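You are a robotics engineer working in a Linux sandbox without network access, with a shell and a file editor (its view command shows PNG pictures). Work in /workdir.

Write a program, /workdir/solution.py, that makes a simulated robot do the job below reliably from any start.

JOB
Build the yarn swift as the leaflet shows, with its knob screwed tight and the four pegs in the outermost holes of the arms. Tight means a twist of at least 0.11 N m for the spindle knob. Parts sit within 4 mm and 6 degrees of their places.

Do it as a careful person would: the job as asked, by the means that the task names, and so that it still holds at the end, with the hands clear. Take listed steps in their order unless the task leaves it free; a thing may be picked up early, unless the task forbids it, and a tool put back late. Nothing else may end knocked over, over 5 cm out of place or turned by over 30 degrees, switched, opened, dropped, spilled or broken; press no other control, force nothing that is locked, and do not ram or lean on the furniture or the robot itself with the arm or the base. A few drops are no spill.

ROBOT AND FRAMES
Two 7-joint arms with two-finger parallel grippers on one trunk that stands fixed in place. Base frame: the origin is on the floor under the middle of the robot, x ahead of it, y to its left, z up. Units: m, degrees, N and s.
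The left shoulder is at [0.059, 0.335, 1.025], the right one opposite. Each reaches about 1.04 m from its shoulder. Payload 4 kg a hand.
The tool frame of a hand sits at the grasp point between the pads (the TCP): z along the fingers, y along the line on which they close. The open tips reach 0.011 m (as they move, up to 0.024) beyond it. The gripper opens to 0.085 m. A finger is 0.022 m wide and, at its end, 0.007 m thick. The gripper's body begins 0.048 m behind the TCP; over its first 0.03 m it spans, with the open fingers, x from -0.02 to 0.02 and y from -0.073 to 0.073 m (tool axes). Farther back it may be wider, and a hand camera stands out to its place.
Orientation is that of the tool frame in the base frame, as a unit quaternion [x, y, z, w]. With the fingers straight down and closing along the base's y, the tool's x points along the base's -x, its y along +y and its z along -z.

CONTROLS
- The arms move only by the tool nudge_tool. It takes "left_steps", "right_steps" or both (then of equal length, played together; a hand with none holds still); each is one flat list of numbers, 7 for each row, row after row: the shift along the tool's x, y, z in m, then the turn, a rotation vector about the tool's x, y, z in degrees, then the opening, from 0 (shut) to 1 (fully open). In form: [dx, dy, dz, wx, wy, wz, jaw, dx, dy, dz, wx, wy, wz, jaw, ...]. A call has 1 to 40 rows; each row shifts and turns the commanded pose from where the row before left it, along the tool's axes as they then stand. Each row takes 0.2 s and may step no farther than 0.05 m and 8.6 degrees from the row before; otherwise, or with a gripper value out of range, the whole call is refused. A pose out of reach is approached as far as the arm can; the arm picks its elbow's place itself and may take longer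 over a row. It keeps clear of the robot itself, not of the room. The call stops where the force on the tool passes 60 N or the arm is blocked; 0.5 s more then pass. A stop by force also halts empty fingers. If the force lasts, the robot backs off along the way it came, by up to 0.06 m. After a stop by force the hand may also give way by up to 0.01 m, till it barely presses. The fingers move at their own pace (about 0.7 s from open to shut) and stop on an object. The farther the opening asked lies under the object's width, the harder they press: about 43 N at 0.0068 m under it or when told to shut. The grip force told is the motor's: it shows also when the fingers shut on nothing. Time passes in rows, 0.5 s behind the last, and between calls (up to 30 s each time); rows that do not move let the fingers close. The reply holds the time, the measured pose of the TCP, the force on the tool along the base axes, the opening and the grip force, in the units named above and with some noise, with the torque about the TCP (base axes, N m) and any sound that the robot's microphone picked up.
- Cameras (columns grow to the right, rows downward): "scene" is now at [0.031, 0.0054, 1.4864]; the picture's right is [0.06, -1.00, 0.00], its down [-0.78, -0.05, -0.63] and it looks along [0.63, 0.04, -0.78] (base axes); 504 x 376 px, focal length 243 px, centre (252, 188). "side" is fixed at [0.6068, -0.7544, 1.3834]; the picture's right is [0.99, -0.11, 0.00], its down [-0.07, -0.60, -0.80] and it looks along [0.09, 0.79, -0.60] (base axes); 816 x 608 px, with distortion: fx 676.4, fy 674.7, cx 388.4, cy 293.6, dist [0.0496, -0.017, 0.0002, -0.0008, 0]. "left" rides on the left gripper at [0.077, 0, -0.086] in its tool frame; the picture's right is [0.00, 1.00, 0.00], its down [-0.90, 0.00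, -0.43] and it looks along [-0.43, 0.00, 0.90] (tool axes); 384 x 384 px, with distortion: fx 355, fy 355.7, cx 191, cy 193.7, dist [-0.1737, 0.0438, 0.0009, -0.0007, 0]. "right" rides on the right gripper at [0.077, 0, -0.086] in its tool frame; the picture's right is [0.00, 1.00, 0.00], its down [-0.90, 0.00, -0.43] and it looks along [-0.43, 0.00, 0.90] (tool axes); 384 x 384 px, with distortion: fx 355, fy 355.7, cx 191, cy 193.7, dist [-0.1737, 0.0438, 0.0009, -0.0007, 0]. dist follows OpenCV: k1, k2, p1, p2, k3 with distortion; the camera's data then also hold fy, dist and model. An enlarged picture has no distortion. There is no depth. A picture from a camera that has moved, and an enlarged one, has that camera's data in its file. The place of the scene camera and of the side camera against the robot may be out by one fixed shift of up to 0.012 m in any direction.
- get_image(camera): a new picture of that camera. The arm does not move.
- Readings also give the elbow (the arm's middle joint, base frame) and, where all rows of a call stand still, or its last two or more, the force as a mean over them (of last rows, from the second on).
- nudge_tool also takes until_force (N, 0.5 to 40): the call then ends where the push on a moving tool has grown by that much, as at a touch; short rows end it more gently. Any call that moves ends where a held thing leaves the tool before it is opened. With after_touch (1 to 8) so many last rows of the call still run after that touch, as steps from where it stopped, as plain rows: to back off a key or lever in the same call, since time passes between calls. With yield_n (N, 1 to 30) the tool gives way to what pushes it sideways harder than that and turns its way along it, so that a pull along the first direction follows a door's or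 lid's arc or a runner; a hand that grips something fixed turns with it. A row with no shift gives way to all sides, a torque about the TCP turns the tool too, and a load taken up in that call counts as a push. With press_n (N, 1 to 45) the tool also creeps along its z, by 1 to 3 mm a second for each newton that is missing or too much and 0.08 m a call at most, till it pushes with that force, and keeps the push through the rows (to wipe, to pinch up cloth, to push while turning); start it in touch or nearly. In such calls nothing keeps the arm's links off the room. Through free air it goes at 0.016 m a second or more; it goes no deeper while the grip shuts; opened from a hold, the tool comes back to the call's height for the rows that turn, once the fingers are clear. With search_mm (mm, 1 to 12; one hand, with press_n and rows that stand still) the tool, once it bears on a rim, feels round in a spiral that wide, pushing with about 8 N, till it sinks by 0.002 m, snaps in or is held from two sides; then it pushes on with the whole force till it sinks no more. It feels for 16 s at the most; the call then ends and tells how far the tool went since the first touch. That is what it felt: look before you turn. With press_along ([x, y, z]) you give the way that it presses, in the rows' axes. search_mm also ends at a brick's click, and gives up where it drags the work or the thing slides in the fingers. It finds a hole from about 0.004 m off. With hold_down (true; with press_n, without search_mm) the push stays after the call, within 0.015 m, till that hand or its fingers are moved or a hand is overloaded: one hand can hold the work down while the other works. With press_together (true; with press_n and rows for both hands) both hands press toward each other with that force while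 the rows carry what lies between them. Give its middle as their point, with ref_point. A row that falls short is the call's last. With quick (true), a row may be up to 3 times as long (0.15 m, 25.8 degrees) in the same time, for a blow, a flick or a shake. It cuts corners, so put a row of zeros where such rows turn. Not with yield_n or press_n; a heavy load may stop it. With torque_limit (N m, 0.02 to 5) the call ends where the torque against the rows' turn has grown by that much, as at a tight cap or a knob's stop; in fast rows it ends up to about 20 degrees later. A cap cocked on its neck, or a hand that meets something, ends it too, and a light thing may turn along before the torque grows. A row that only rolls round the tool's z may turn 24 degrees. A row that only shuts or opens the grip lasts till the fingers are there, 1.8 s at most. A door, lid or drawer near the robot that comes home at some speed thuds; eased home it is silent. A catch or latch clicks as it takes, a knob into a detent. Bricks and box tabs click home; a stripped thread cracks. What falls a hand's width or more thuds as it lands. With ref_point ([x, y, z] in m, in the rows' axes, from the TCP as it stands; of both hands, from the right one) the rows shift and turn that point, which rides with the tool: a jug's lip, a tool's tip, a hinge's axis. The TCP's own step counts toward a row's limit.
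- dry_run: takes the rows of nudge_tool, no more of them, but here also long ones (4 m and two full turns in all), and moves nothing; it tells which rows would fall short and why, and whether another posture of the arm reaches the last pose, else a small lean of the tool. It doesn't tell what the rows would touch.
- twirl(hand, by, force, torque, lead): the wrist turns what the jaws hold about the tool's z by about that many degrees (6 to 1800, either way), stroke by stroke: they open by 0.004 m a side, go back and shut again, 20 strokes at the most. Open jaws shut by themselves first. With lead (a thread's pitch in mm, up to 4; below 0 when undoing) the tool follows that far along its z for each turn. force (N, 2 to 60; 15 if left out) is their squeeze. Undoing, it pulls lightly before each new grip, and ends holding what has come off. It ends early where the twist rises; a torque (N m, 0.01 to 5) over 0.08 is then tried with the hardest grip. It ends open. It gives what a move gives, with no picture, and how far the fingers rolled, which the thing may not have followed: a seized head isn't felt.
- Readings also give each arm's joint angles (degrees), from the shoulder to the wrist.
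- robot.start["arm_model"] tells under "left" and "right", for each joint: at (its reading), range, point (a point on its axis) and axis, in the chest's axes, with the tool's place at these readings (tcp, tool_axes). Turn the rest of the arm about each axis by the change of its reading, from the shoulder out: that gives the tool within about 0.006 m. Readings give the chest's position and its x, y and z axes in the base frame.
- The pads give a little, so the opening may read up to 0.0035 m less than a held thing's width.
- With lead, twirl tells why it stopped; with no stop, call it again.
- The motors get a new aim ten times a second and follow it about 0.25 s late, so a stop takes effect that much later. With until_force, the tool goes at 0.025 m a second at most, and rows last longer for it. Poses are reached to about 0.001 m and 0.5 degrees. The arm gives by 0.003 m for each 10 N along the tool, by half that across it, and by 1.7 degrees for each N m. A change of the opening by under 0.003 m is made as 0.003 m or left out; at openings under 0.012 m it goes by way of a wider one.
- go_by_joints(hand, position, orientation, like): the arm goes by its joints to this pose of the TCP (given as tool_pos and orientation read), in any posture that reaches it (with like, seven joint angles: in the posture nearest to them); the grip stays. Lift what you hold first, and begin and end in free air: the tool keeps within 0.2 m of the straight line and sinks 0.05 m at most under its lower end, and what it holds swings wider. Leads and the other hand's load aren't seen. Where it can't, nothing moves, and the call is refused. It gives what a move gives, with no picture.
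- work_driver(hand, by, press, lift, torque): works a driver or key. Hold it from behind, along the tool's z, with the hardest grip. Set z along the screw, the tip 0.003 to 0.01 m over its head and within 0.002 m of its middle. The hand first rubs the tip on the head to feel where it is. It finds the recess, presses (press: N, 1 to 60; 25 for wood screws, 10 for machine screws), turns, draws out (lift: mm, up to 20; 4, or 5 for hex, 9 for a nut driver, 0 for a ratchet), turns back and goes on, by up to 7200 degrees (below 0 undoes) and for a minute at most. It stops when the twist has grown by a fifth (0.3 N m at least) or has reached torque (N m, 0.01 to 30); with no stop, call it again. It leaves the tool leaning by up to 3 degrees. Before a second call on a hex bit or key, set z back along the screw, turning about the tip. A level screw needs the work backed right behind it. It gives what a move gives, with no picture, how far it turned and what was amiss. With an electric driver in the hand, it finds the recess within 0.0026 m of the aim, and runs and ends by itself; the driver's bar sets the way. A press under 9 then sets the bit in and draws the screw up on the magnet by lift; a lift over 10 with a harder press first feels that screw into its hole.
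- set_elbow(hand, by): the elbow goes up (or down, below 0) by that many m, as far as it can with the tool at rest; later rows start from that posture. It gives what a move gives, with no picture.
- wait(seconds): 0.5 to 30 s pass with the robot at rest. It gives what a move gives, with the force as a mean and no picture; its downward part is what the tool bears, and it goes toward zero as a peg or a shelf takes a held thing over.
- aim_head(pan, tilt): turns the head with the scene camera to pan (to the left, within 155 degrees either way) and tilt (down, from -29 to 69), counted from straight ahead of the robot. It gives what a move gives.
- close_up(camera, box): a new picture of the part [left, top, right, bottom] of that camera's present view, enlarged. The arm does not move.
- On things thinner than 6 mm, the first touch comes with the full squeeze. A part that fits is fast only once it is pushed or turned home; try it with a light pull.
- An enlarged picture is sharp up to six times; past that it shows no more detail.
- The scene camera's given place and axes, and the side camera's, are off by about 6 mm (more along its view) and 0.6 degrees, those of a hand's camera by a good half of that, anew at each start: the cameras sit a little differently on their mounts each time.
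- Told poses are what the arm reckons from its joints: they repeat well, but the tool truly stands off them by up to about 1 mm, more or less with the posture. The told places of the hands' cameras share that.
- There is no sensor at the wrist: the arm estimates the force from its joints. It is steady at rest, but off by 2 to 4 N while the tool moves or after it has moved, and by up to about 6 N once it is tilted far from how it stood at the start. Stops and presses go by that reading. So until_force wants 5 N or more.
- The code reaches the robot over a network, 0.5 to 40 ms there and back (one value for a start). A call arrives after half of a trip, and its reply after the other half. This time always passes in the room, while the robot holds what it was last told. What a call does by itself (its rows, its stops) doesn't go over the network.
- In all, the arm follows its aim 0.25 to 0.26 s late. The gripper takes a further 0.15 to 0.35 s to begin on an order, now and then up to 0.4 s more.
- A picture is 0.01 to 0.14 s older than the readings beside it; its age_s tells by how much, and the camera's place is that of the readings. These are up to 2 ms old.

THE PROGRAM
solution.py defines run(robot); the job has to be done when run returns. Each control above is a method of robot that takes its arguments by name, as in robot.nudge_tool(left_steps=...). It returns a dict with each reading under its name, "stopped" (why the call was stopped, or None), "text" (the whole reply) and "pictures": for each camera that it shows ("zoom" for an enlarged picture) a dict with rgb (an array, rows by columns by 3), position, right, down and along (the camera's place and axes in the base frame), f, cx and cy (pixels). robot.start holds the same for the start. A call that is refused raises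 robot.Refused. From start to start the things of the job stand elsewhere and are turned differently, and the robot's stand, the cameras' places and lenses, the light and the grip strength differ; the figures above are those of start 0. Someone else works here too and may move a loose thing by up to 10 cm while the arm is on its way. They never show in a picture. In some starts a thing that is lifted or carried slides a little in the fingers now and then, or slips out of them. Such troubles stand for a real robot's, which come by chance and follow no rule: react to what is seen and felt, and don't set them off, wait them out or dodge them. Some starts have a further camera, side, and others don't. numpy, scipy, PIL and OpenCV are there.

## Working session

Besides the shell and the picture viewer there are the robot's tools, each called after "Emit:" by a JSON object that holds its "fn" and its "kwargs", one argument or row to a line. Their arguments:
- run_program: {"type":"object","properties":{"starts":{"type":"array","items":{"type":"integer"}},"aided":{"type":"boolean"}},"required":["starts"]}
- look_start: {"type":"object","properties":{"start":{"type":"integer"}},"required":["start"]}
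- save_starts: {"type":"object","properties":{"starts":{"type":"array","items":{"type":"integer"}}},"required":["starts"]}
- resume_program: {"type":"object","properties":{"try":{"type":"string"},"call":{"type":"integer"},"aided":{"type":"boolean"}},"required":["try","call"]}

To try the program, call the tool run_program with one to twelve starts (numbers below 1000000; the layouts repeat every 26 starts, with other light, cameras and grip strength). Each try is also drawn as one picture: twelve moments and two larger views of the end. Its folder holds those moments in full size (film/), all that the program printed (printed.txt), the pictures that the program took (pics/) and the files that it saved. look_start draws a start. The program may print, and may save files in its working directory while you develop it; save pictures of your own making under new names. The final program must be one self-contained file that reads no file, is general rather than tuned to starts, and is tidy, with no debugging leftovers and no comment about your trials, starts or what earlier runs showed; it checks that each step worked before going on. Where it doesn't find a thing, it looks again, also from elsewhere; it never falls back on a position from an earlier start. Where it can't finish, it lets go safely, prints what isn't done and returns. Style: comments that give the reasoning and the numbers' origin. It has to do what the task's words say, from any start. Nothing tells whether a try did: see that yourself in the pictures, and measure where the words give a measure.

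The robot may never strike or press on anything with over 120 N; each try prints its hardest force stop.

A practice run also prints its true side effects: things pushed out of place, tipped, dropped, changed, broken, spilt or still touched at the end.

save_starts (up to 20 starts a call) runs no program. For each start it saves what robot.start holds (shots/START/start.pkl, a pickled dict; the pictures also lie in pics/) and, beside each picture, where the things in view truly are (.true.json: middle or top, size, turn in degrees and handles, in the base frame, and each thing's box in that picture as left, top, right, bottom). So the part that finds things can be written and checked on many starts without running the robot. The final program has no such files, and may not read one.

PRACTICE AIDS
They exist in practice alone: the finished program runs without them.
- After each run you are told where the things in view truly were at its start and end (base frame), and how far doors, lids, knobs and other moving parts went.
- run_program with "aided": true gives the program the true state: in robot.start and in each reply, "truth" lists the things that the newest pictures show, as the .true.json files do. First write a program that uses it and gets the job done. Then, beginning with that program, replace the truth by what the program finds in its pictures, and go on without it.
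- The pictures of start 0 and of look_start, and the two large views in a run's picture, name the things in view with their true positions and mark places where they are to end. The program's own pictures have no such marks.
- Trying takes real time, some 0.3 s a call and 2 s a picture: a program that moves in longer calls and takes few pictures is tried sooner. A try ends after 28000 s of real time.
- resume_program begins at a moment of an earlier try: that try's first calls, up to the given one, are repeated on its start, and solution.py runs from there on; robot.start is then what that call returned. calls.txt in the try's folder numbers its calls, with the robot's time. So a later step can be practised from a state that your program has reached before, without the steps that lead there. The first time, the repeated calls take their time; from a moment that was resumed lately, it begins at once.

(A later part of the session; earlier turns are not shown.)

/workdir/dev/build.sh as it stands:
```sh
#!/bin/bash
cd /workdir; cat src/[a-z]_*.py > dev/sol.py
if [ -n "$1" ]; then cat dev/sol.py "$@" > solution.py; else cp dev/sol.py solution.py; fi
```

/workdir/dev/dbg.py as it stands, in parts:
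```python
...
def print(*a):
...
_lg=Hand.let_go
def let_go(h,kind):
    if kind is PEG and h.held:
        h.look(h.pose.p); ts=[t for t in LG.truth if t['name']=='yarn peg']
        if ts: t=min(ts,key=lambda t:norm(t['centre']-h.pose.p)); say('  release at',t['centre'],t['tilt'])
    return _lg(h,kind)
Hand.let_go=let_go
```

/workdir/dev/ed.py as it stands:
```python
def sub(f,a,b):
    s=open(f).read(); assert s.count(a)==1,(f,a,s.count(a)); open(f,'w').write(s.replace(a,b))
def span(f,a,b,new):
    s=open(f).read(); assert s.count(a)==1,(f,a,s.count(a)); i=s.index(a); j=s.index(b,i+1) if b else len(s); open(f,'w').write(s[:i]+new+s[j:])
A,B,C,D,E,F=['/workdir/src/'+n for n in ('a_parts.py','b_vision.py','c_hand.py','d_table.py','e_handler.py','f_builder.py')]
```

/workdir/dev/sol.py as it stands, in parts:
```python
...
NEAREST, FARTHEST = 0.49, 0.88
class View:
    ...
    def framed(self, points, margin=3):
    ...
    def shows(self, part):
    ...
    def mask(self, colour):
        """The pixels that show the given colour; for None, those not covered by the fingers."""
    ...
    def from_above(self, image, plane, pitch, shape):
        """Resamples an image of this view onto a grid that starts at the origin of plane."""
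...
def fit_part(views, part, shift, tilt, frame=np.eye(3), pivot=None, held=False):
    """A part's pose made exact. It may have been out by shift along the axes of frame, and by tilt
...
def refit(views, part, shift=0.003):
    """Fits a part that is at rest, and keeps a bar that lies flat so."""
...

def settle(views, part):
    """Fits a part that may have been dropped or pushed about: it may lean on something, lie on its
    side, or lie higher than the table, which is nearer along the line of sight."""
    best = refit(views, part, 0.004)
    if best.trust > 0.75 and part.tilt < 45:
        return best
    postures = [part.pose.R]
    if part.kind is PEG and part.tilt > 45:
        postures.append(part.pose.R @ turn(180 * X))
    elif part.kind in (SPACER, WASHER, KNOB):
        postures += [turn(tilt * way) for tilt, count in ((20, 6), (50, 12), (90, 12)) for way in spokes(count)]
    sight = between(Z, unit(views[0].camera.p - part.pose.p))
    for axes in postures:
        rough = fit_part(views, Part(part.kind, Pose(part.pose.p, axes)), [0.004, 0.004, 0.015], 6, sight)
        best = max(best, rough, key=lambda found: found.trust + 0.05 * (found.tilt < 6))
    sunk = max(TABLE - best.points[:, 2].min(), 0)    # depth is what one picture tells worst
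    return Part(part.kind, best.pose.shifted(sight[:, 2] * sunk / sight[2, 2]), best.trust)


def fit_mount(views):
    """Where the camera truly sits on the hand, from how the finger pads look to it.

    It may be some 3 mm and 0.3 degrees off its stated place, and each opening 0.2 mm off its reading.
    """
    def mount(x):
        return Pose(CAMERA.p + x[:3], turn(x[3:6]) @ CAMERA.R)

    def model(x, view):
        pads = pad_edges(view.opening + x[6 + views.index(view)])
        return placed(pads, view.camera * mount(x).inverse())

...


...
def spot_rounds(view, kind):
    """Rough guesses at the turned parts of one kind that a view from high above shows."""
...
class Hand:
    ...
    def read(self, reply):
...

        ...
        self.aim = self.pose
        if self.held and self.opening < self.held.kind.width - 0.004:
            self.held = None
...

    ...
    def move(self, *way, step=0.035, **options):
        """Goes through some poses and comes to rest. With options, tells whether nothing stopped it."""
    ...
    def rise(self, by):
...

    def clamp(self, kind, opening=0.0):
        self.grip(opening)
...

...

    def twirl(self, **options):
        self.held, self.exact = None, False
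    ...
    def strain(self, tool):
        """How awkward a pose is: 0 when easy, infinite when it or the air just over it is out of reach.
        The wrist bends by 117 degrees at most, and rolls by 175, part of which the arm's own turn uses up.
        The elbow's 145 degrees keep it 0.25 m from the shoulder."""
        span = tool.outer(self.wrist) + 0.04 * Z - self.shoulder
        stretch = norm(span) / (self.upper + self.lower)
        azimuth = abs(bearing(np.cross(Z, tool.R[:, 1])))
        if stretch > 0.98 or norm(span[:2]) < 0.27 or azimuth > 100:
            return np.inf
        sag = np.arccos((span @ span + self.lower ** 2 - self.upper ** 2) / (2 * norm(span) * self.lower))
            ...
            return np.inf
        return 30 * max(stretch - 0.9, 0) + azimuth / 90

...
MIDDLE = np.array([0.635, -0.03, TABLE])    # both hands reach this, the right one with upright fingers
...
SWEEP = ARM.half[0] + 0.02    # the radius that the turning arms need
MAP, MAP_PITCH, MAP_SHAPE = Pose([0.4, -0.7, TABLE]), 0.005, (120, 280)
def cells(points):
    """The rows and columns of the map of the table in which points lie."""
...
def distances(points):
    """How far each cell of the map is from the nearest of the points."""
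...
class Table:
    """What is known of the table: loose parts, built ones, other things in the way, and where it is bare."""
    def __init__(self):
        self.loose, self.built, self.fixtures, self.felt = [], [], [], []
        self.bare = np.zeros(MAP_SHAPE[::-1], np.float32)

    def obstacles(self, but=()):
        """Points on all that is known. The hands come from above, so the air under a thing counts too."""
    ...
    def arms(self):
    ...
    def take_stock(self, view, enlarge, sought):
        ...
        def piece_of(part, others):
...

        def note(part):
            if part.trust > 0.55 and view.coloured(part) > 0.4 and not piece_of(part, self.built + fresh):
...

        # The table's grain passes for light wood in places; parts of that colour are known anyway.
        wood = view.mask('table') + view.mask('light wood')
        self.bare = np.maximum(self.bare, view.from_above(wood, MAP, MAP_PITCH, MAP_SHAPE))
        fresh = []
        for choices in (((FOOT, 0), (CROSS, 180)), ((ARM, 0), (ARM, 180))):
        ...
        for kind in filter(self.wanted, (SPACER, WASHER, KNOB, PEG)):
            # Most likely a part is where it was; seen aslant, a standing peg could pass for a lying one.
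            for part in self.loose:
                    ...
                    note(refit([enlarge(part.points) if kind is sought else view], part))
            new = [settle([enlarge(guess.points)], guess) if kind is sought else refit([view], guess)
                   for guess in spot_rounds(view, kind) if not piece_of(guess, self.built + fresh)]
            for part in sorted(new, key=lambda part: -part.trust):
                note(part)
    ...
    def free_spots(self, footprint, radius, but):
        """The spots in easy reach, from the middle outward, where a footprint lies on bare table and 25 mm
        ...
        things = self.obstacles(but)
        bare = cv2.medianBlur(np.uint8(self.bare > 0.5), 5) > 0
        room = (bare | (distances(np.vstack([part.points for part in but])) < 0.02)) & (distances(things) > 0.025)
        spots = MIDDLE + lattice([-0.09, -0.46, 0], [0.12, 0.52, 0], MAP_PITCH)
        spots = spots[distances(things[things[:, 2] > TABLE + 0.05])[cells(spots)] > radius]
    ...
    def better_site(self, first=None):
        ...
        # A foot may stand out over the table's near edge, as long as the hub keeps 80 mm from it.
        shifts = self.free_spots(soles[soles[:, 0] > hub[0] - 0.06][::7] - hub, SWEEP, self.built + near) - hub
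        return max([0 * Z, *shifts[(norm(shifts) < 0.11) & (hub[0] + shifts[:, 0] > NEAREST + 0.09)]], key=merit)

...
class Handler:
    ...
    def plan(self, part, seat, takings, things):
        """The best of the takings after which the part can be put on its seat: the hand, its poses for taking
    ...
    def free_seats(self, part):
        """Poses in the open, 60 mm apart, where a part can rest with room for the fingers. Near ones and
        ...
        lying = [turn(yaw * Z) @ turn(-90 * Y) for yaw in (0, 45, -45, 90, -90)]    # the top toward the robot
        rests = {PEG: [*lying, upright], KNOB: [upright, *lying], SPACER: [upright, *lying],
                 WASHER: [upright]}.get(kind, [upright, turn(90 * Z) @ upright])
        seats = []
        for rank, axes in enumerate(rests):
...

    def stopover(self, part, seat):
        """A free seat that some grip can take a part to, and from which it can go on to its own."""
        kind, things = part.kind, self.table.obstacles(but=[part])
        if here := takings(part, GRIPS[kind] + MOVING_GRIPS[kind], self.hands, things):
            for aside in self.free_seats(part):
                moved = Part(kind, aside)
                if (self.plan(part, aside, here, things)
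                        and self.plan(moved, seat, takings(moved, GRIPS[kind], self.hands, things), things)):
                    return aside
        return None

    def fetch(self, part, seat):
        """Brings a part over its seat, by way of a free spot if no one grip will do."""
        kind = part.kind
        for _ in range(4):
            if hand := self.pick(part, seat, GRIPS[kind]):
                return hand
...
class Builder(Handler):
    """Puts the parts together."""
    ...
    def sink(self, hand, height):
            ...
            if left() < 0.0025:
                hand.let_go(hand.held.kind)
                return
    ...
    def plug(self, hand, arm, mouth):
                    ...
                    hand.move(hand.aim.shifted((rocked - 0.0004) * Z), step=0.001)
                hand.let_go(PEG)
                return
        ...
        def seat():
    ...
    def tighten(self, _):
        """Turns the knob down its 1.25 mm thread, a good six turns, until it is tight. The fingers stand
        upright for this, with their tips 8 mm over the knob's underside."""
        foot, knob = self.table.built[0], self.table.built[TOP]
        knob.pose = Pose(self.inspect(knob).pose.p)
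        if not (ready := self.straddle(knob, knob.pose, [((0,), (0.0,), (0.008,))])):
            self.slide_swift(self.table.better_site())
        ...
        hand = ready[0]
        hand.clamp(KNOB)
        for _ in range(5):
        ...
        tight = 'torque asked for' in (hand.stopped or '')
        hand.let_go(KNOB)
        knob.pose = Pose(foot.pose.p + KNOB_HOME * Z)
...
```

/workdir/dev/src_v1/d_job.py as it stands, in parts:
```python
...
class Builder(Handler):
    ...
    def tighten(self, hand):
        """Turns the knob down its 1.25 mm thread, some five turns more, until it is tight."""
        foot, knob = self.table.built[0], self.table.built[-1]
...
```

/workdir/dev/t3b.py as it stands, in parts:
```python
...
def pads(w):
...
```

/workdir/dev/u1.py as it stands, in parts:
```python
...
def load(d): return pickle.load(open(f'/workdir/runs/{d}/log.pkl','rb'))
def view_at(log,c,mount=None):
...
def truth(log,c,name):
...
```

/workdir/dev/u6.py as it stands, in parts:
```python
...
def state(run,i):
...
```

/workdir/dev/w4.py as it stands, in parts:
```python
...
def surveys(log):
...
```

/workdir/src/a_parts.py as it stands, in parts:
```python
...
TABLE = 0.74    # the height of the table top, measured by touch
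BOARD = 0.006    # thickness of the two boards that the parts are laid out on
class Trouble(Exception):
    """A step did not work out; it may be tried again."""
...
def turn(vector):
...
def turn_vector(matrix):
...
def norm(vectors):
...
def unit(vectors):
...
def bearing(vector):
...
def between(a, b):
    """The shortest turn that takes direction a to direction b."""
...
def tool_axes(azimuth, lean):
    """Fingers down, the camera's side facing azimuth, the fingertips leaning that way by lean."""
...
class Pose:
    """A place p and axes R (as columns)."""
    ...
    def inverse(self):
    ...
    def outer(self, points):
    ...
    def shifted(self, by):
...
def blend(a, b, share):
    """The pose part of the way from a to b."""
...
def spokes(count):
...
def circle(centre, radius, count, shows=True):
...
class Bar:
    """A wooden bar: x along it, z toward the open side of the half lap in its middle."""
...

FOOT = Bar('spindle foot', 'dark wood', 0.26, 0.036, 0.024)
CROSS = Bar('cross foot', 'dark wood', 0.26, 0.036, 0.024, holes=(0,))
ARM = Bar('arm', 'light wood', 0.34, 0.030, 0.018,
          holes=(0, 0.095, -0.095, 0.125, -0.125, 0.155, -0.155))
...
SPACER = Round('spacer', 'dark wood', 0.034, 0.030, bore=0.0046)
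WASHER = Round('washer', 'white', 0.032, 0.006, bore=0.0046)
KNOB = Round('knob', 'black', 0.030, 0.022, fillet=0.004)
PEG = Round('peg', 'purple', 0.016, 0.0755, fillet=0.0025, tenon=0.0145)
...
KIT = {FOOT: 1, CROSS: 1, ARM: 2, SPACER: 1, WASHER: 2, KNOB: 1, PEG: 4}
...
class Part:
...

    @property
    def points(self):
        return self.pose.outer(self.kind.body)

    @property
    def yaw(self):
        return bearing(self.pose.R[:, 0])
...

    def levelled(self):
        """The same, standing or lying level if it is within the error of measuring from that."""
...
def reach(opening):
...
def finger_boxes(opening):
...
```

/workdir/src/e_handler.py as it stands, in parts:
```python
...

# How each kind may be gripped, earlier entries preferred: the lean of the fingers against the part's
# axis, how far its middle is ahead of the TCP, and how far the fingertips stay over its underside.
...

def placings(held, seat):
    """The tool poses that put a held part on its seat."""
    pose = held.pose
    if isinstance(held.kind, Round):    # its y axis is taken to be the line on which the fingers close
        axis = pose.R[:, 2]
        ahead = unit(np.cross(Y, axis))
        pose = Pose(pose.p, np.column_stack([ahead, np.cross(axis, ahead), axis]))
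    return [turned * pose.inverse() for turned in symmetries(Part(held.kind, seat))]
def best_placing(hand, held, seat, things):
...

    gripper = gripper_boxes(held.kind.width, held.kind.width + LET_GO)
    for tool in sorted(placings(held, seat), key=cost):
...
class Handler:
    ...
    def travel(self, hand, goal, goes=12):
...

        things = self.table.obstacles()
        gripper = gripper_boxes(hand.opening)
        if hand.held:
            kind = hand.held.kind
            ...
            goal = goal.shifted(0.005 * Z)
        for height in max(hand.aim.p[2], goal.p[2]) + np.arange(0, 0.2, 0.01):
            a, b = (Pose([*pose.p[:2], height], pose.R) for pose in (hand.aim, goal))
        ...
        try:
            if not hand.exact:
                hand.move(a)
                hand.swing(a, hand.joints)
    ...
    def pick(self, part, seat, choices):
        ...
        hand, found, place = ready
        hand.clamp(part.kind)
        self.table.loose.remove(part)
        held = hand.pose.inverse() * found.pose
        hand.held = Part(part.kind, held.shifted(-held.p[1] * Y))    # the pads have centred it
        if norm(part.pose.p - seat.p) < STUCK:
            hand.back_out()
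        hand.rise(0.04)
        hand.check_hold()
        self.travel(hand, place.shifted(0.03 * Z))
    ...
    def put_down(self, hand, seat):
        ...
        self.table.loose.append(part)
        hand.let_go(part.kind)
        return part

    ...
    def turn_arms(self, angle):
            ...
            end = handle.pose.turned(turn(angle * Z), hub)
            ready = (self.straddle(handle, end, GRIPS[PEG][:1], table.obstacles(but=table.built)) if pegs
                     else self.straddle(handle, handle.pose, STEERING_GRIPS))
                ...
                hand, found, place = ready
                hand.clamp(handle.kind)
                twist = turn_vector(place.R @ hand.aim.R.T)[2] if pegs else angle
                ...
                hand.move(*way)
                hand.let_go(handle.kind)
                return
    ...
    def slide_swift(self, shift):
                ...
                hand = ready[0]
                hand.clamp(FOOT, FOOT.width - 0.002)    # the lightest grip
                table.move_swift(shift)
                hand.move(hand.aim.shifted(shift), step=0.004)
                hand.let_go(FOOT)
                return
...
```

View /workdir/pics/m.png

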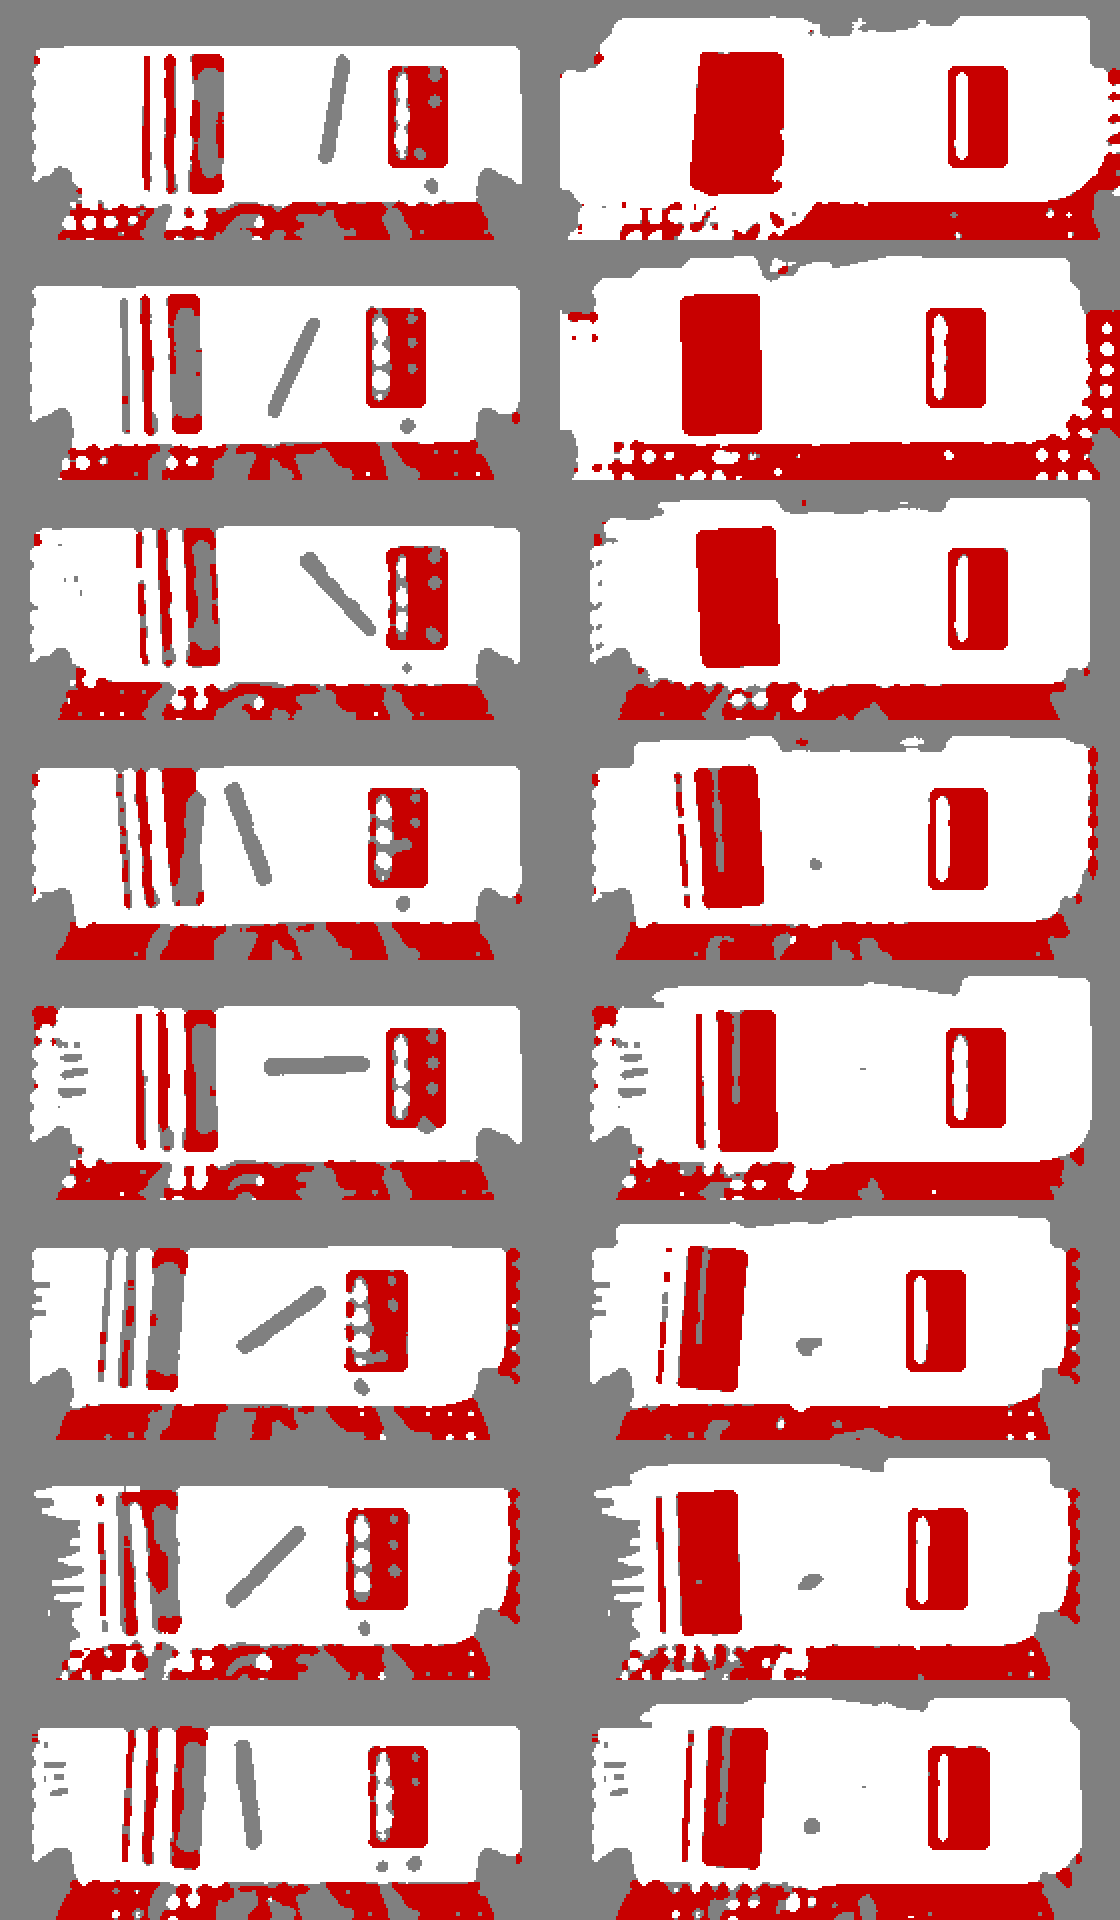

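```bash
cd /workdir && rm -rf dev/src_v5 && cp -r src dev/src_v5 && PYTHONPATH=dev python3 - <<'EOF'
from ed import *
# --- parts
sub(A,'''    def levelled(self):''','''    @property
    def girth(self):
        """Of a part given in the tool frame: how far it keeps the fingers apart."""
        return self.kind.height if abs(self.pose.R[1, 2]) > 0.7 else self.kind.width

    def levelled(self):''')
# --- vision
sub(B,'''    sunk = max(TABLE - best.points[:, 2].min(), 0)    # depth is what one picture tells worst
    return Part(part.kind, best.pose.shifted(sight[:, 2] * sunk / sight[2, 2]), best.trust)
''','''    sunk = max(TABLE - best.points[:, 2].min(), 0)    # depth is what one picture tells worst
    pose = best.pose.shifted(sight[:, 2] * sunk / sight[2, 2])
    # Where both ends are alike, the top is the one that the hand can raise: the upper or the nearer.
    if part.kind in (SPACER, WASHER) and pose.R[:, 2] @ (Z - 0.3 * X) < 0:
        pose = pose * Pose(0 * Z, turn(180 * X))
    return Part(part.kind, pose, best.trust)
''')
# --- hand
sub(C,"self.opening < self.held.kind.width - 0.004","self.opening < self.held.girth - 0.004")
span(C,"    def clamp(self, kind","    def twirl",'''    def clamp(self, girth, opening=0.0):
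        self.grip(opening)
        if abs(self.opening - girth) > 0.003:
            raise Trouble('the fingers did not close on it')

    def let_go(self, girth):
        self.held = None
        self.grip(girth + LET_GO)
        self.rise(0.05)

''')
sub(C,'''        The elbow's 145 degrees keep it 0.25 m from the shoulder."""
''','''        The elbow's 145 degrees keep it 0.25 m from the shoulder. With one finger much lower than the
        other, the hand cannot come straight down on a part."""
''')
sub(C,'''        azimuth = abs(bearing(np.cross(Z, tool.R[:, 1])))
        if stretch > 0.98 or norm(span[:2]) < 0.27 or azimuth > 100:
''','''        azimuth, slope = abs(bearing(np.cross(Z, tool.R[:, 1]))), abs(tool.R[2, 1])
        if stretch > 0.98 or norm(span[:2]) < 0.27 or azimuth > 100 or slope > 0.55:
''')
sub(C,"return 30 * max(stretch - 0.9, 0) + azimuth / 90","return 30 * max(stretch - 0.9, 0) + azimuth / 90 + 12 * slope")
# --- table
sub(D,'''        self.bare = np.zeros(MAP_SHAPE[::-1], np.float32)
''','''        self.bare = np.zeros(MAP_SHAPE[::-1], np.float32)    # the pictures' votes for and against
        self.bare[:, :cells([NEAREST * X])[1][0]] = -1e6
''')
span(D,"        # The table's grain passes","        fresh = []",'''        # The table's grain passes for light wood in places; parts of that colour are known anyway.
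        votes = view.mask('table') + view.mask('light wood') / 2 - view.mask('floor') - 2 * view.mask('board')
        self.bare += view.from_above(votes, MAP, MAP_PITCH, MAP_SHAPE)
''')
span(D,"            # Most likely a part is where it was","            new = [",'''            for part in (part for part in self.loose if part.kind is kind):    # most likely it is where it was
                if view.shows(part) and refit([view], part, 0.001).trust > 0.7:
                    note(refit([enlarge(part.points) if kind is sought else view], part))
                elif kind is PEG and part.tilt < 6:    # seen aslant, it would pass for a lying one
                    note(part)
''')
span(D,"        bare = cv2.medianBlur(np.uint8","        spots = MIDDLE + lattice",'''        votes = cv2.medianBlur(self.bare, 5)
        # A board goes on under the bars that lie on it, which leave gaps of up to 50 mm.
        barred = cv2.morphologyEx(np.uint8(votes < -0.25), cv2.MORPH_CLOSE, np.ones((11, 11))) > 0
        covered = distances(np.vstack([part.points for part in but])) < 0.02
        room = ((votes > 0.25) | covered) & ~barred & (distances(things) > 0.025)
''')
sub(D,'''        shifts = self.free_spots(soles[soles[:, 0] > hub[0] - 0.06][::7] - hub, SWEEP, self.built + near) - hub
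''','''        footprint = 1.1 * (soles[soles[:, 0] > hub[0] - 0.06][::7] - hub)
        shifts = self.free_spots(footprint, SWEEP, self.built + near) - hub
''')
# --- handler
span(E,"# How each kind may be gripped","def placings",'''def grips(kind, leans, aheads, toes, cost=0):
    """Tool poses in a part's frame, each with its cost, earlier entries preferred. They are given by the
    lean of the fingers against the part's axis, how far its middle is ahead of the TCP, and how far the
    fingertips stay over its underside."""
    found = []
    for (i, lean), (j, ahead), (k, toe) in itertools.product(*map(enumerate, (leans, aheads, toes))):
        axes = tool_axes(0, lean)
        height = toe - kind.half[2] - lowest(Pose(0 * Z, axes), finger_boxes(kind.width)[::3])
        found.append((cost + 0.5 * i + 0.5 * j + 1.5 * k, Pose([-ahead, 0, height], axes)))
    return found


def grips_all_round(kind, depths):
    """The same from every side of a short turned part, with its middle so deep between the fingers.
    One that has rolled up against something has only its two ends free."""
    sides = [tool_axes(0, lean) for lean in range(-165, 181, 15)]
    ends = [turn(roll * X) @ tool_axes(0, 90) for roll in (90, -90) if kind is not WASHER]
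    return [(3 + 1.5 * k, Pose((depth - reach(kind.width)) * axes[:, 2], axes))
            for axes in sides + ends for k, depth in enumerate(depths)]


# With a lean near 25 the camera looks straight down on the part's hole, and the spindle can rise
# in front of the gripper's body. Bars are held as near to their lap as the crossing bar allows,
# since 0.5 N m turns them between the pads.
UPRIGHT_GRIPS = {FOOT: grips(FOOT, (25, 15, 33), (0.055,), (0.008,)),
                 CROSS: grips(CROSS, (22, 14), (0.043, 0.06), (0.004, 0.012)),
                 ARM: grips(ARM, (22, 14), (0.04, 0.055), (0.003, 0.008)),
                 SPACER: grips(SPACER, (30, 22, 38), (0.006,), (0.012,)),
                 WASHER: grips(WASHER, (30, 20, 12), (0.005,), (-0.003, 0.001)),
                 KNOB: grips(KNOB, (22, 30, 10, 40), (0.006,), (0.008,)),
                 PEG: grips(PEG, (22, 28, 34), (0.006,), (0.043,))}
# On a part that has fallen over, the hand leans by 50 degrees, which just keeps the wrist off the table.
RAISING_GRIPS = {SPACER: grips(SPACER, (-40,), (-0.012,), (0.004,), cost=3),
                 WASHER: grips(WASHER, (-25,), (-0.005,), (-0.003,), cost=3),
                 KNOB: grips(KNOB, (-40,), (-0.012,), (0.003,), cost=3),
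                 PEG: grips(PEG, (-40,), (-0.0175,), (0.035, 0.02), cost=3)}
GRIPS = {kind: UPRIGHT_GRIPS[kind] + RAISING_GRIPS.get(kind, []) for kind in KIT}
# Grips that only serve to bring a part out into the open, or to lay it another way.
MOVING_GRIPS = {FOOT: grips(FOOT, (20, 5), (0.09, -0.06), (0.008,), cost=3),
                CROSS: grips(CROSS, (20, 5), (0.0, -0.05, 0.1, -0.1), (0.004, 0.012), cost=3),
                ARM: grips(ARM, (20, 5), (0.0, -0.05, 0.11, -0.11, 0.145), (0.003, 0.008), cost=3),
                SPACER: grips_all_round(SPACER, (0.009, 0.004)),
                WASHER: grips_all_round(WASHER, (0.008, 0.002)) + grips(WASHER, (40,), (0.0,), (0.001,), cost=3),
                KNOB: grips_all_round(KNOB, (0.008, 0.004)),
                PEG: grips(PEG, (90, 70, 110, 125), (0.02,), (0.02, 0.045), cost=6)
                + grips(PEG, (-90, -70, -110, -125), (-0.02,), (0.02, 0.045), cost=6)}
# For turning a built-in arm, between the knob and the outermost peg.
STEERING_GRIPS = grips(ARM, (10, 22, 0), (0.08, -0.08, 0.095, -0.095), (0.003,))
# For sliding the swift by the end of a foot, between two arms.
SLIDING_GRIPS = grips(FOOT, (25, 35, 12), (0.115,), (0.006,))
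# For turning the knob: the fingers upright, their tips 8 mm over its underside.
TWISTING_GRIPS = grips(KNOB, (0,), (0.0,), (0.008,))
STUCK = 0.04    # a part as near as this to its seat has got stuck on its way there


def symmetries(part):
    """A part's pose in all turns about its own axis that the fingers can use, one with its y axis level."""
    axis, pose = part.pose.R[:, 2], part.pose
    if isinstance(part.kind, Round):
        tilt = np.degrees(np.arccos(axis[2].clip(-1, 1)))
        pose = Pose(pose.p, turn(bearing(axis + 1e-6 * X) * Z) @ turn(tilt * Y))
    step = 15 if isinstance(part.kind, Round) else 180
    return [pose * Pose(0 * Z, turn(angle * Z)) for angle in range(0, 360, step)]


def takings(part, choices, hands, things):
    """Those grips that a hand can reach and has room for, as (cost, hand, tool pose, opening). The wider
    the fingers can open and the more room they leave, the better."""
    near = things[norm(things - part.pose.p) < 0.3]
    floor = min(part.points[:, 2].min(), TABLE + BOARD)
    poses = [pose * Pose(0 * Z, turn(180 * part.flipped * X)) for pose in symmetries(part)]
    found = []
    for (cost, grip), pose, hand in itertools.product(choices, poses, hands):
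        tool, girth = pose * grip, Part(part.kind, grip.inverse()).girth
        if hand.strain(tool) < np.inf and lowest(tool, gripper_boxes(girth)) > floor + 0.0005:
            rooms = {opening: clearance(tool, gripper_boxes(girth, opening), near)
                     for opening in girth + np.array([0.02, 0.013, 0.007])}
            costs = [(3 * max(1 - room / 0.008, 0) + 0.6 * narrow, opening)
                     for narrow, (opening, room) in enumerate(rooms.items()) if room > 0.001]
            if costs:
                found.append((cost + hand.strain(tool) + min(costs)[0], hand, tool, min(costs)[1]))
    return found


''')
span(E,"    if isinstance(held.kind, Round):    # its y","        pose = Pose(pose.p, np.column_stack([ahead",'''    if isinstance(held.kind, Round):    # its other two axes are taken to be square to the tool's
        axis = pose.R[:, 2]
        ahead = unit(np.cross(Y if held.girth == held.kind.width else X, axis))
''')
sub(E,"gripper = gripper_boxes(held.kind.width, held.kind.width + LET_GO)","gripper = gripper_boxes(held.girth, held.girth + LET_GO)")
span(E,"        for height in max(hand.aim.p[2], goal.p[2])","        try:\n            if not hand.exact",'''        if hand.held and goal.p[2] > hand.aim.p[2] + 0.03:    # it stays low for as long as the way is free
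            free = list(itertools.takewhile(lambda tool: clear(tool, 0.015), level_way(hand.aim.p[2])))
            if len(free) > 3:
                hand.move(free[-2], step=0.02)
        for height in max(hand.aim.p[2], goal.p[2]) + np.arange(0, 0.2, 0.01):
            a, *_, b = way = level_way(height)
            if all(clear(tool, 0.015) for tool in way):
                break
''')
sub(E,'''        things = self.table.obstacles()
        gripper = gripper_boxes(hand.opening)
''','''        def level_way(height):
            a, b = (Pose([*pose.p[:2], height], pose.R) for pose in (hand.aim, goal))
            count = int(norm(a.p - b.p) / 0.02 + norm(turn_vector(a.R.T @ b.R)) / 8) + 2
            return [blend(a, b, share) for share in np.linspace(0, 1, count)]

        things = self.table.obstacles()
        gripper = gripper_boxes(hand.opening)
''')
span(E,"        hand.clamp(part.kind)\n        self.table.loose.remove","        if norm(part.pose.p - seat.p) < STUCK",'''        held = hand.pose.inverse() * found.pose
        held = Part(part.kind, held.shifted(-held.p[1] * Y))    # the pads will centre it
        hand.clamp(held.girth)
        hand.held = held
        self.table.loose.remove(part)
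''')
sub(E,"        hand.let_go(part.kind)\n","        hand.let_go(hand.held.girth)\n")
sub(E,"GRIPS[PEG][:1]","UPRIGHT_GRIPS[PEG]")
sub(E,"hand.clamp(handle.kind)","hand.clamp(handle.kind.width)")
sub(E,"hand.let_go(handle.kind)","hand.let_go(handle.kind.width)")
sub(E,"hand.clamp(FOOT, FOOT","hand.clamp(FOOT.width, FOOT")
sub(E,"hand.let_go(FOOT)","hand.let_go(FOOT.width)")
sub(F,"hand.let_go(hand.held.kind)","hand.let_go(hand.held.girth)")
sub(F,"hand.let_go(PEG)","hand.let_go(PEG.width)")
sub(F,"hand.clamp(KNOB)","hand.clamp(KNOB.width)")
sub(F,"hand.let_go(KNOB)","hand.let_go(KNOB.width)")
sub(F,"[((0,), (0.0,), (0.008,))]","TWISTING_GRIPS")
sub(F,'''until it is tight. The fingers stand
        upright for this, with their tips 8 mm over the knob's underside."""''','''until it is tight."""''')
EOF
sed -i 's/def let_go(h,kind):/def let_go(h,w):/; s/if kind is PEG and h.held:/if h.held and h.held.kind is PEG:/; s/return _lg(h,kind)/return _lg(h,w)/' dev/dbg.py; dev/build.sh; grep -n "def travel" -A48 src/e_handler.py
```

```text
136:    def travel(self, hand, goal, goes=12):
137-        """Up, across and down again, 15 mm clear of everything but no higher: a part that slips out
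138-        should not fall far. Where something is in the way down, the hand stays over it."""
139-        def clear(tool, margin):
140-            return (clearance(tool, gripper, things) > margin and lowest(tool, gripper) > TABLE + margin
141-                    and (not hand.held or clearance(tool * hand.held.pose, load, things) > margin))
142-
143-        def level_way(height):
144-            a, b = (Pose([*pose.p[:2], height], pose.R) for pose in (hand.aim, goal))
145-            count = int(norm(a.p - b.p) / 0.02 + norm(turn_vector(a.R.T @ b.R)) / 8) + 2
146-            return [blend(a, b, share) for share in np.linspace(0, 1, count)]
147-
148-        things = self.table.obstacles()
149-        gripper = gripper_boxes(hand.opening)
150-        if hand.held:
151-            kind = hand.held.kind
152-            load = np.array([[-kind.half - kind.tenon * Z, kind.half]])
153-        while not clear(goal, 0.008):
154-            goal = goal.shifted(0.005 * Z)
155-        if hand.held and goal.p[2] > hand.aim.p[2] + 0.03:    # it stays low for as long as the way is free
156-            free = list(itertools.takewhile(lambda tool: clear(tool, 0.015), level_way(hand.aim.p[2])))
157-            if len(free) > 3:
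158-                hand.move(free[-2], step=0.02)
159-        for height in max(hand.aim.p[2], goal.p[2]) + np.arange(0, 0.2, 0.01):
160-            a, *_, b = way = level_way(height)
161-            if all(clear(tool, 0.015) for tool in way):
162-                break
163-        try:
164-            if not hand.exact:
165-                hand.move(a)
166-                hand.swing(a, hand.joints)
167-            # A pause at each corner, as the arm follows 0.25 s late. Parts are carried at 0.1 m/s.
168-            hand.move(a, a, b, b, goal, step=0.02 if hand.held else 0.035)
169-        except FellShort:    # the arm works its way round a joint's end a little at a time
170-            if not goes:
171-                raise
172-            self.travel(hand, goal, goes - 1)
173-        # A steep lean can flip the wrist over, which leaves it little room to roll. High up, it is put right.
174-        if hand.joints[5] < 0 and not hand.held and hand.aim.p[2] > hand.home.p[2] - 0.005:
175-            hand.swing(hand.aim, ELBOW_UP)
176-
177-    def make_way(self, hand=None):
178-        """Gets the other hands out of this one's way."""
179-        for other in self.hands:
180-            if other is not hand and norm(other.aim.p - other.home.p) > 0.01:
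181-                self.travel(other, other.home)
182-
183-    def hand_for(self, spot):
184-        hand = self.hands[0] if spot[1] > MIDDLE[1] + 0.07 else self.hands[1]
```

```bash
cd /workdir && PYTHONPATH=dev python3 - <<'EOF'
from ed import *
sub(D,"elif kind is PEG and part.tilt < 6:    # seen aslant, it would pass for a lying one\n                    note(part)",
"elif kind is PEG and part.tilt < 6 and norm((part.pose.p - view.camera.p)[:2]) > 0.1:\n                    note(part)    # seen aslant, it would pass for a lying one")
span(E,"        if hand.held and goal.p[2] > hand.aim.p[2] + 0.03:","            if not hand.exact:",'''        try:
            # What could roll off the table stays low for as long as the way is free.
            if hand.held and isinstance(kind, Round) and goal.p[2] > hand.aim.p[2] + 0.03:
                free = list(itertools.takewhile(lambda tool: clear(tool, 0.015), level_way(hand.aim.p[2])))
                if len(free) > 3:
                    hand.move(free[-2], step=0.02)
            for height in max(hand.aim.p[2], goal.p[2]) + np.arange(0, 0.2, 0.01):
                a, *_, b = way = level_way(height)
                if all(clear(tool, 0.015) for tool in way):
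                    break
''')
EOF
dev/build.sh; cd dev; cat > w5.py <<'EOF'
from u6 import *
from w4 import surveys
import sys
def full(run,i):
    b=state(run,i); T=b.table; log=load(run); T.bare=Table().bare
    upto=pickle.load(open(f'/workdir/runs/{run}/states.pkl','rb'))[i][1]
    for c,v in surveys(log):
        if c<upto: T.bare+=v.from_above(v.mask('table')+0.5*v.mask('light wood')-2*v.mask('board')-v.mask('floor'),MAP,MAP_PITCH,MAP_SHAPE)
    rack=T.fixtures[0]; T.loose=[p for p in T.loose if p.kind is not PEG]+[Part(PEG,Pose(rack.pose.outer([x,0,0])*(X+Y)+.80*Z)) for x in(-.0855,-.0285,.0285,.0855)]
    return b
if __name__=='__main__':
  g=np.random.default_rng(int(sys.argv[1]))
  for run in ('033_start4','033_start12','033_start23'):
   for i,kind,h in((3,SPACER,.027),(4,WASHER,.045),(8,KNOB,.092)):
    b0=full(run,i); res=[]
    for n in range(8):
        import copy; b=Builder(b0.hands[0].robot); T=b.table
        for a in('loose','built','fixtures'): setattr(T,a,[Part(p.kind,p.pose,p.trust) for p in getattr(b0.table,a)])
        T.bare=b0.table.bare; T.loose.remove([p for p in T.loose if p.kind is kind][0]); th=np.vstack([p.points for p in T.loose+T.built+T.fixtures]); 
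        b.make_way=lambda *a:None
        while 1:
            tilt=g.choice([0,90,90,90,180] if kind is KNOB else [0,90,90] if kind is SPACER else [0,0,30,55]); yaw=g.uniform(-180,180)
            if kind is SPACER and tilt: yaw=g.uniform(90,270)
            R=turn(yaw*Z)@turn(tilt*Y); p=np.array([g.uniform(.53,.85),g.uniform(-.45,.1),0])
            onb=T.bare[cells([p])][0]<-.25; p[2]=TABLE+BOARD*onb-(kind.body@R.T)[:,2].min(); part=Part(kind,Pose(p,R))
            d=norm(th[norm(th-p)<.1][:,None]-part.points).min(initial=1)
            if d>.003 and (d<.012 or n%2): break
        T.loose.append(part); seat=Pose(T.built[0].pose.p+h*Z); t=time.process_time(); things=T.obstacles([part])
        if b.plan(part,seat,takings(part,GRIPS[kind],b.hands,things),things): r='direct'
        elif (s:=b.stopover(part,seat)): r='via tilt %d'%Part(kind,s).tilt
        else: r='NONE %d'%len(takings(part,GRIPS[kind]+MOVING_GRIPS[kind],b.hands,things))
        near=min(T.loose[:-1]+T.built+T.fixtures,key=lambda q:norm(q.points-p).min())
        print(run,kind.name,(p*1000).round(),tilt,round(yaw),near.kind.name,round(d,3),r,'%.0fs'%(time.process_time()-t),flush=True)
EOF
timeout 570 python3 w5.py 0
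```

```text
033_start4 spacer [ 831. -249.  755.] 0 -108 peg rack 0.01 NONE 0 1s
033_start4 spacer [ 772. -176.  757.] 90 173 peg rack 0.045 direct 0s
033_start4 spacer [ 710. -308.  761.] 0 168 washer 0.004 direct 0s
033_start4 spacer [ 602. -381.  757.] 90 250 knob 1.0 direct 0s
033_start4 spacer [ 652. -214.  755.] 0 -159 peg rack 0.009 direct 0s
033_start4 spacer [ 812. -169.  757.] 90 245 peg rack 0.053 via tilt 89 0s
033_start4 spacer [588.  34. 757.] 90 147 spindle foot 0.007 direct 0s
033_start4 spacer [837.  59. 757.] 90 210 cross foot 1.0 direct 0s
033_start4 washer [ 759. -358.  756.] 30 61 washer 0.01 direct 0s
033_start4 washer [ 710. -132.  750.] 30 148 spindle foot 0.043 direct 0s
033_start4 washer [ 685. -218.  755.] 55 101 peg rack 0.01 direct 0s
033_start4 washer [ 660. -450.  743.] 0 -139 washer 1.0 direct 0s
033_start4 washer [ 667. -217.  755.] 55 -9 peg rack 0.007 NONE 0 1s
033_start4 washer [569.  64. 743.] 0 31 spindle foot 0.031 direct 0s
033_start4 washer [ 594. -168.  743.] 0 160 spindle foot 0.007 direct 0s
033_start4 washer [813. -16. 750.] 30 -121 cross foot 0.033 direct 0s
033_start4 knob [772. -70. 751.] 0 121 cross foot 0.007 direct 0s
033_start4 knob [ 793. -352.  755.] 90 149 peg rack 0.063 via tilt 89 0s
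033_start4 knob [ 678. -292.  761.] 90 7 peg rack 0.007 via tilt 89 1s
033_start4 knob [ 753. -342.  761.] 90 70 peg rack 0.057 via tilt 89 0s
033_start4 knob [777.   2. 751.] 0 -156 cross foot 0.005 direct 0s
033_start4 knob [ 624. -298.  757.] 0 -37 peg rack 0.014 direct 0s
033_start4 knob [778.   7. 755.] 90 180 cross foot 0.006 NONE 0 1s
033_start4 knob [ 579. -340.  761.] 90 -87 peg rack 0.06 direct 0s
033_start12 spacer [681.  43. 757.] 90 257 spindle foot 0.01 via tilt 89 0s
033_start12 spacer [ 772. -183.  755.] 0 -15 peg rack 1.0 direct 0s
033_start12 spacer [740. -72. 757.] 90 212 cross foot 0.004 NONE 0 0s
033_start12 spacer [ 744. -446.  755.] 0 -138 washer 0.029 direct 0s
033_start12 spacer [585.  18. 757.] 90 238 cross foot 0.008 via tilt 89 1s
033_start12 spacer [ 624. -230.  757.] 90 92 peg rack 0.044 via tilt 0 1s
033_start12 spacer [ 785. -268.  757.] 90 194 peg rack 0.003 NONE 0 0s
033_start12 spacer [ 578. -402.  763.] 90 176 knob 0.054 direct 0s
033_start12 washer [594.  61. 755.] 55 0 spindle foot 0.012 NONE 42 3s
033_start12 washer [ 710. -121.  743.] 0 -108 spindle foot 0.041 direct 0s
033_start12 washer [ 778. -342.  749.] 0 149 peg rack 0.006 direct 0s
033_start12 washer [ 721. -254.  743.] 0 -74 peg rack 0.02 direct 0s
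033_start12 washer [ 596. -114.  750.] 30 33 spindle foot 0.005 direct 0s
033_start12 washer [ 566. -361.  750.] 30 -175 knob 0.021 direct 0s
033_start12 washer [ 828. -318.  749.] 0 -176 peg rack 0.007 NONE 0 1s
033_start12 washer [557. -88. 743.] 0 -49 cross foot 0.024 direct 0s
033_start12 knob [ 776. -270.  755.] 90 60 peg rack 0.003 NONE 0 1s
033_start12 knob [ 530. -102.  751.] 0 128 arm 0.038 NONE 0 5s
033_start12 knob [ 689. -347.  761.] 90 45 peg rack 0.009 via tilt 89 1s
033_start12 knob [786.   9. 751.] 180 -18 cross foot 0.015 NONE 1 1s
033_start12 knob [756. -76. 755.] 90 65 cross foot 0.012 NONE 0 1s
033_start12 knob [564.  20. 755.] 90 -151 cross foot 0.014 NONE 0 2s
033_start12 knob [ 659. -179.  755.] 90 65 spindle foot 0.004 via tilt 89 1s
033_start12 knob [545.  80. 751.] 0 -46 arm 0.038 NONE 0 4s
033_start23 spacer [554. -74. 757.] 90 139 cross foot 0.008 via tilt 89 1s
033_start23 spacer [ 709. -438.  757.] 90 152 washer 0.07 direct 0s
033_start23 spacer [ 794. -212.  757.] 90 134 peg rack 0.007 direct 0s
033_start23 spacer [803.  -1. 757.] 90 113 cross foot 0.023 direct 0s
033_start23 spacer [734.  13. 755.] 0 -150 cross foot 0.004 direct 0s
033_start23 spacer [820. -63. 755.] 0 8 cross foot 0.043 direct 0s
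033_start23 spacer [ 822. -366.  763.] 90 148 washer 0.009 via tilt 89 0s
033_start23 spacer [ 769. -422.  755.] 0 53 washer 0.057 direct 0s
033_start23 washer [ 736. -302.  761.] 55 -70 washer 0.008 NONE 2 1s
033_start23 washer [ 752. -209.  743.] 0 74 peg rack 0.016 direct 0s
033_start23 washer [ 700. -221.  743.] 0 57 peg rack 0.004 direct 0s
033_start23 washer [543.  91. 743.] 0 -53 spindle foot 0.057 direct 0s
033_start23 washer [ 763. -307.  749.] 0 166 washer 0.011 direct 0s
033_start23 washer [754.   5. 755.] 55 102 cross foot 0.003 direct 0s
033_start23 washer [ 757. -337.  743.] 0 62 washer 0.011 via tilt 0 1s
033_start23 washer [ 717. -393.  755.] 55 -62 washer 0.029 NONE 15 1s
033_start23 knob [ 809. -297.  757.] 180 142 peg rack 0.011 NONE 3 1s
033_start23 knob [ 840. -304.  755.] 90 3 peg rack 0.03 via tilt 89 0s
033_start23 knob [589.   9. 751.] 180 161 cross foot 0.003 NONE 0 4s
033_start23 knob [581.  98. 751.] 180 31 spindle foot 0.02 via tilt 89 2s
033_start23 knob [ 827. -272.  761.] 90 -60 peg rack 0.004 NONE 0 0s
033_start23 knob [ 754. -391.  755.] 90 -169 peg rack 1.0 direct 0s
033_start23 knob [592.  86. 751.] 0 -176 spindle foot 0.008 via tilt 0 3s
033_start23 knob [ 532. -225.  751.] 180 -133 peg rack 0.05 via tilt 89 3s
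```

```bash
cd /workdir && PYTHONPATH=dev python3 - <<'EOF'
from ed import *
sub(A,'''FOOT = Bar('spindle foot\'''','''class Mouth:
    """The hole in the knob's underside."""

    @staticmethod
    def edges(_):
        return circle(0 * Z, 0.0046, 32)


FOOT = Bar('spindle foot\'''')
span(B,"def settle(","def fit_mount",'''def settle(views, part):
    """Fits a part that may have been dropped or pushed about: it may lean on something, lie on its
    side or on its head, or lie higher than the table, which is nearer along the line of sight."""
    kind, over = part.kind, Pose(0 * Z, turn(180 * X))
    best = refit(views, part, 0.004)
    if best.trust < 0.75 or part.tilt > 45:
        postures = [part.pose.R]
        if kind is PEG and part.tilt > 45:
            postures.append(part.pose.R @ over.R)
        elif kind in (SPACER, WASHER, KNOB):
            postures += [turn(tilt * way) for tilt, count in ((20, 6), (50, 12), (90, 12)) for way in spokes(count)]
        sight = between(Z, unit(views[0].camera.p - part.pose.p))
        for axes in postures:
            rough = fit_part(views, Part(kind, Pose(part.pose.p, axes)), [0.004, 0.004, 0.015], 6, sight)
            best = max(best, rough, key=lambda found: found.trust + 0.05 * (found.tilt < 6))
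        sunk = max(TABLE - best.points[:, 2].min(), 0)    # depth is what one picture tells worst
        best.pose = best.pose.shifted(sight[:, 2] * sunk / sight[2, 2])
    axis = best.pose.R[:, 2]
    if kind is KNOB and best.tilt < 45:
        upper_end = Pose(best.pose.p + np.sign(axis[2]) * kind.half[2] * axis, best.pose.R)
        if (fit_part(views, Part(Mouth, upper_end), 0.001, 0.01).trust > 0.5) == (axis[2] > 0):
            best.pose = best.pose * over
    # Where both ends are alike, the top is the one that the hand can raise: the upper or the nearer.
    elif kind in (SPACER, WASHER) and axis @ (Z - 0.3 * X) < 0:
        best.pose = best.pose * over
    return best


''')
sub(D,"note(refit([enlarge(part.points) if kind is sought else view], part))","note(look_into(part))")
span(D,"            new = [settle(","            for part in sorted(new",'''            new = [look_into(guess) for guess in spot_rounds(view, kind) if not piece_of(guess, self.built + fresh)]
''')
sub(D,'''        def note(part):''','''        def look_into(part):
            return settle([enlarge(part.points)], part) if part.kind is sought else refit([view], part)

        def note(part):''')
span(E,"    def stopover(","    def fetch(",'''    def stopover(self, part, seat):
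        """A free seat that some grip can take a part to: best one from which it can go on to its own, and
        otherwise one that at least has it out in the open."""
        kind, things = part.kind, self.table.obstacles(but=[part])
        if not (here := takings(part, GRIPS[kind] + MOVING_GRIPS[kind], self.hands, things)):
            return None
        seats = self.free_seats(part)
        for aside in seats:
            moved = Part(kind, aside)
            if (self.plan(part, aside, here, things)
                    and self.plan(moved, seat, takings(moved, GRIPS[kind], self.hands, things), things)):
                return aside
        return next((aside for aside in sorted(seats, key=lambda aside: norm(aside.p - MIDDLE))
                     if norm(aside.p - part.pose.p) > 0.05 and self.plan(part, aside, here, things)), None)

''')
sub(E,'''        rests = {PEG: [*lying, upright], KNOB: [upright, *lying], SPACER: [upright, *lying],
                 WASHER: [upright]}.get(kind, [upright, turn(90 * Z) @ upright])
''','''        rests = {PEG: [*lying, upright], KNOB: [upright, *lying, part.pose.R], SPACER: [upright, *lying],
                 WASHER: [upright, part.pose.R]}.get(kind, [upright, turn(90 * Z) @ upright])
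''')
EOF
dev/build.sh; cd dev; cat > w6.py <<'EOF'
from u1 import *
import glob
for d in sorted(glob.glob('/workdir/runs/03[237]_*/log.pkl')):
    run=d.split('/')[-2]; log=load(run); out=[]
    for c,(n,kw,r) in enumerate(log):
        if n=='close_up' and kw['box'][2]-kw['box'][0]<90 and (t:=truth(log,c,'knob')) and t[0][2]<5 and t[0][0][2]<.77:
            v=view_at(log,c); p=np.array(t[0][0])
            if v.camera.p[2]>1.1 and v.framed(p[None],100).all():
                f=settle([v],Part(KNOB,Pose(p))); m=fit_part([v],Part(Mouth,Pose(f.pose.p+.011*Z)),.001,.01)
                out.append('%.2f/%.2f/%d'%(f.trust,m.trust,f.pose.R[2,2]*1.1))
    print(run,*out[:6])
EOF
python3 w6.py
```

```text
032_start13 1.00/0.00/1
032_start14 0.84/0.00/1 0.88/0.00/1
032_start25
032_start6 1.00/0.00/1
033_start10 1.00/0.00/1
033_start12 0.78/0.03/1 1.00/0.03/1 0.91/0.00/1 1.00/0.00/1
033_start16 0.81/0.00/1 0.81/0.00/1 0.95/0.00/1 0.81/0.00/1 0.81/0.00/1 0.86/0.00/1
033_start17 1.00/0.00/1
033_start19 1.00/0.00/1
033_start20 1.00/0.09/1
033_start22 1.00/0.00/1 1.00/0.00/1
033_start23 1.00/0.00/1
033_start24 0.90/0.00/1
033_start3 1.00/0.00/1
033_start4 0.83/0.00/1
033_start7 1.00/0.00/1
037_start0 1.00/0.00/1
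037_start1
037_start13 1.00/0.00/1
037_start2
037_start25 1.00/0.00/1
037_start5 0.84/0.03/1 0.86/0.06/1
037_start8 0.78/0.00/1 0.78/0.00/1 1.00/0.00/1 1.00/0.00/1 0.88/0.00/1 1.00/0.00/1
037_start9 1.00/0.00/1
```

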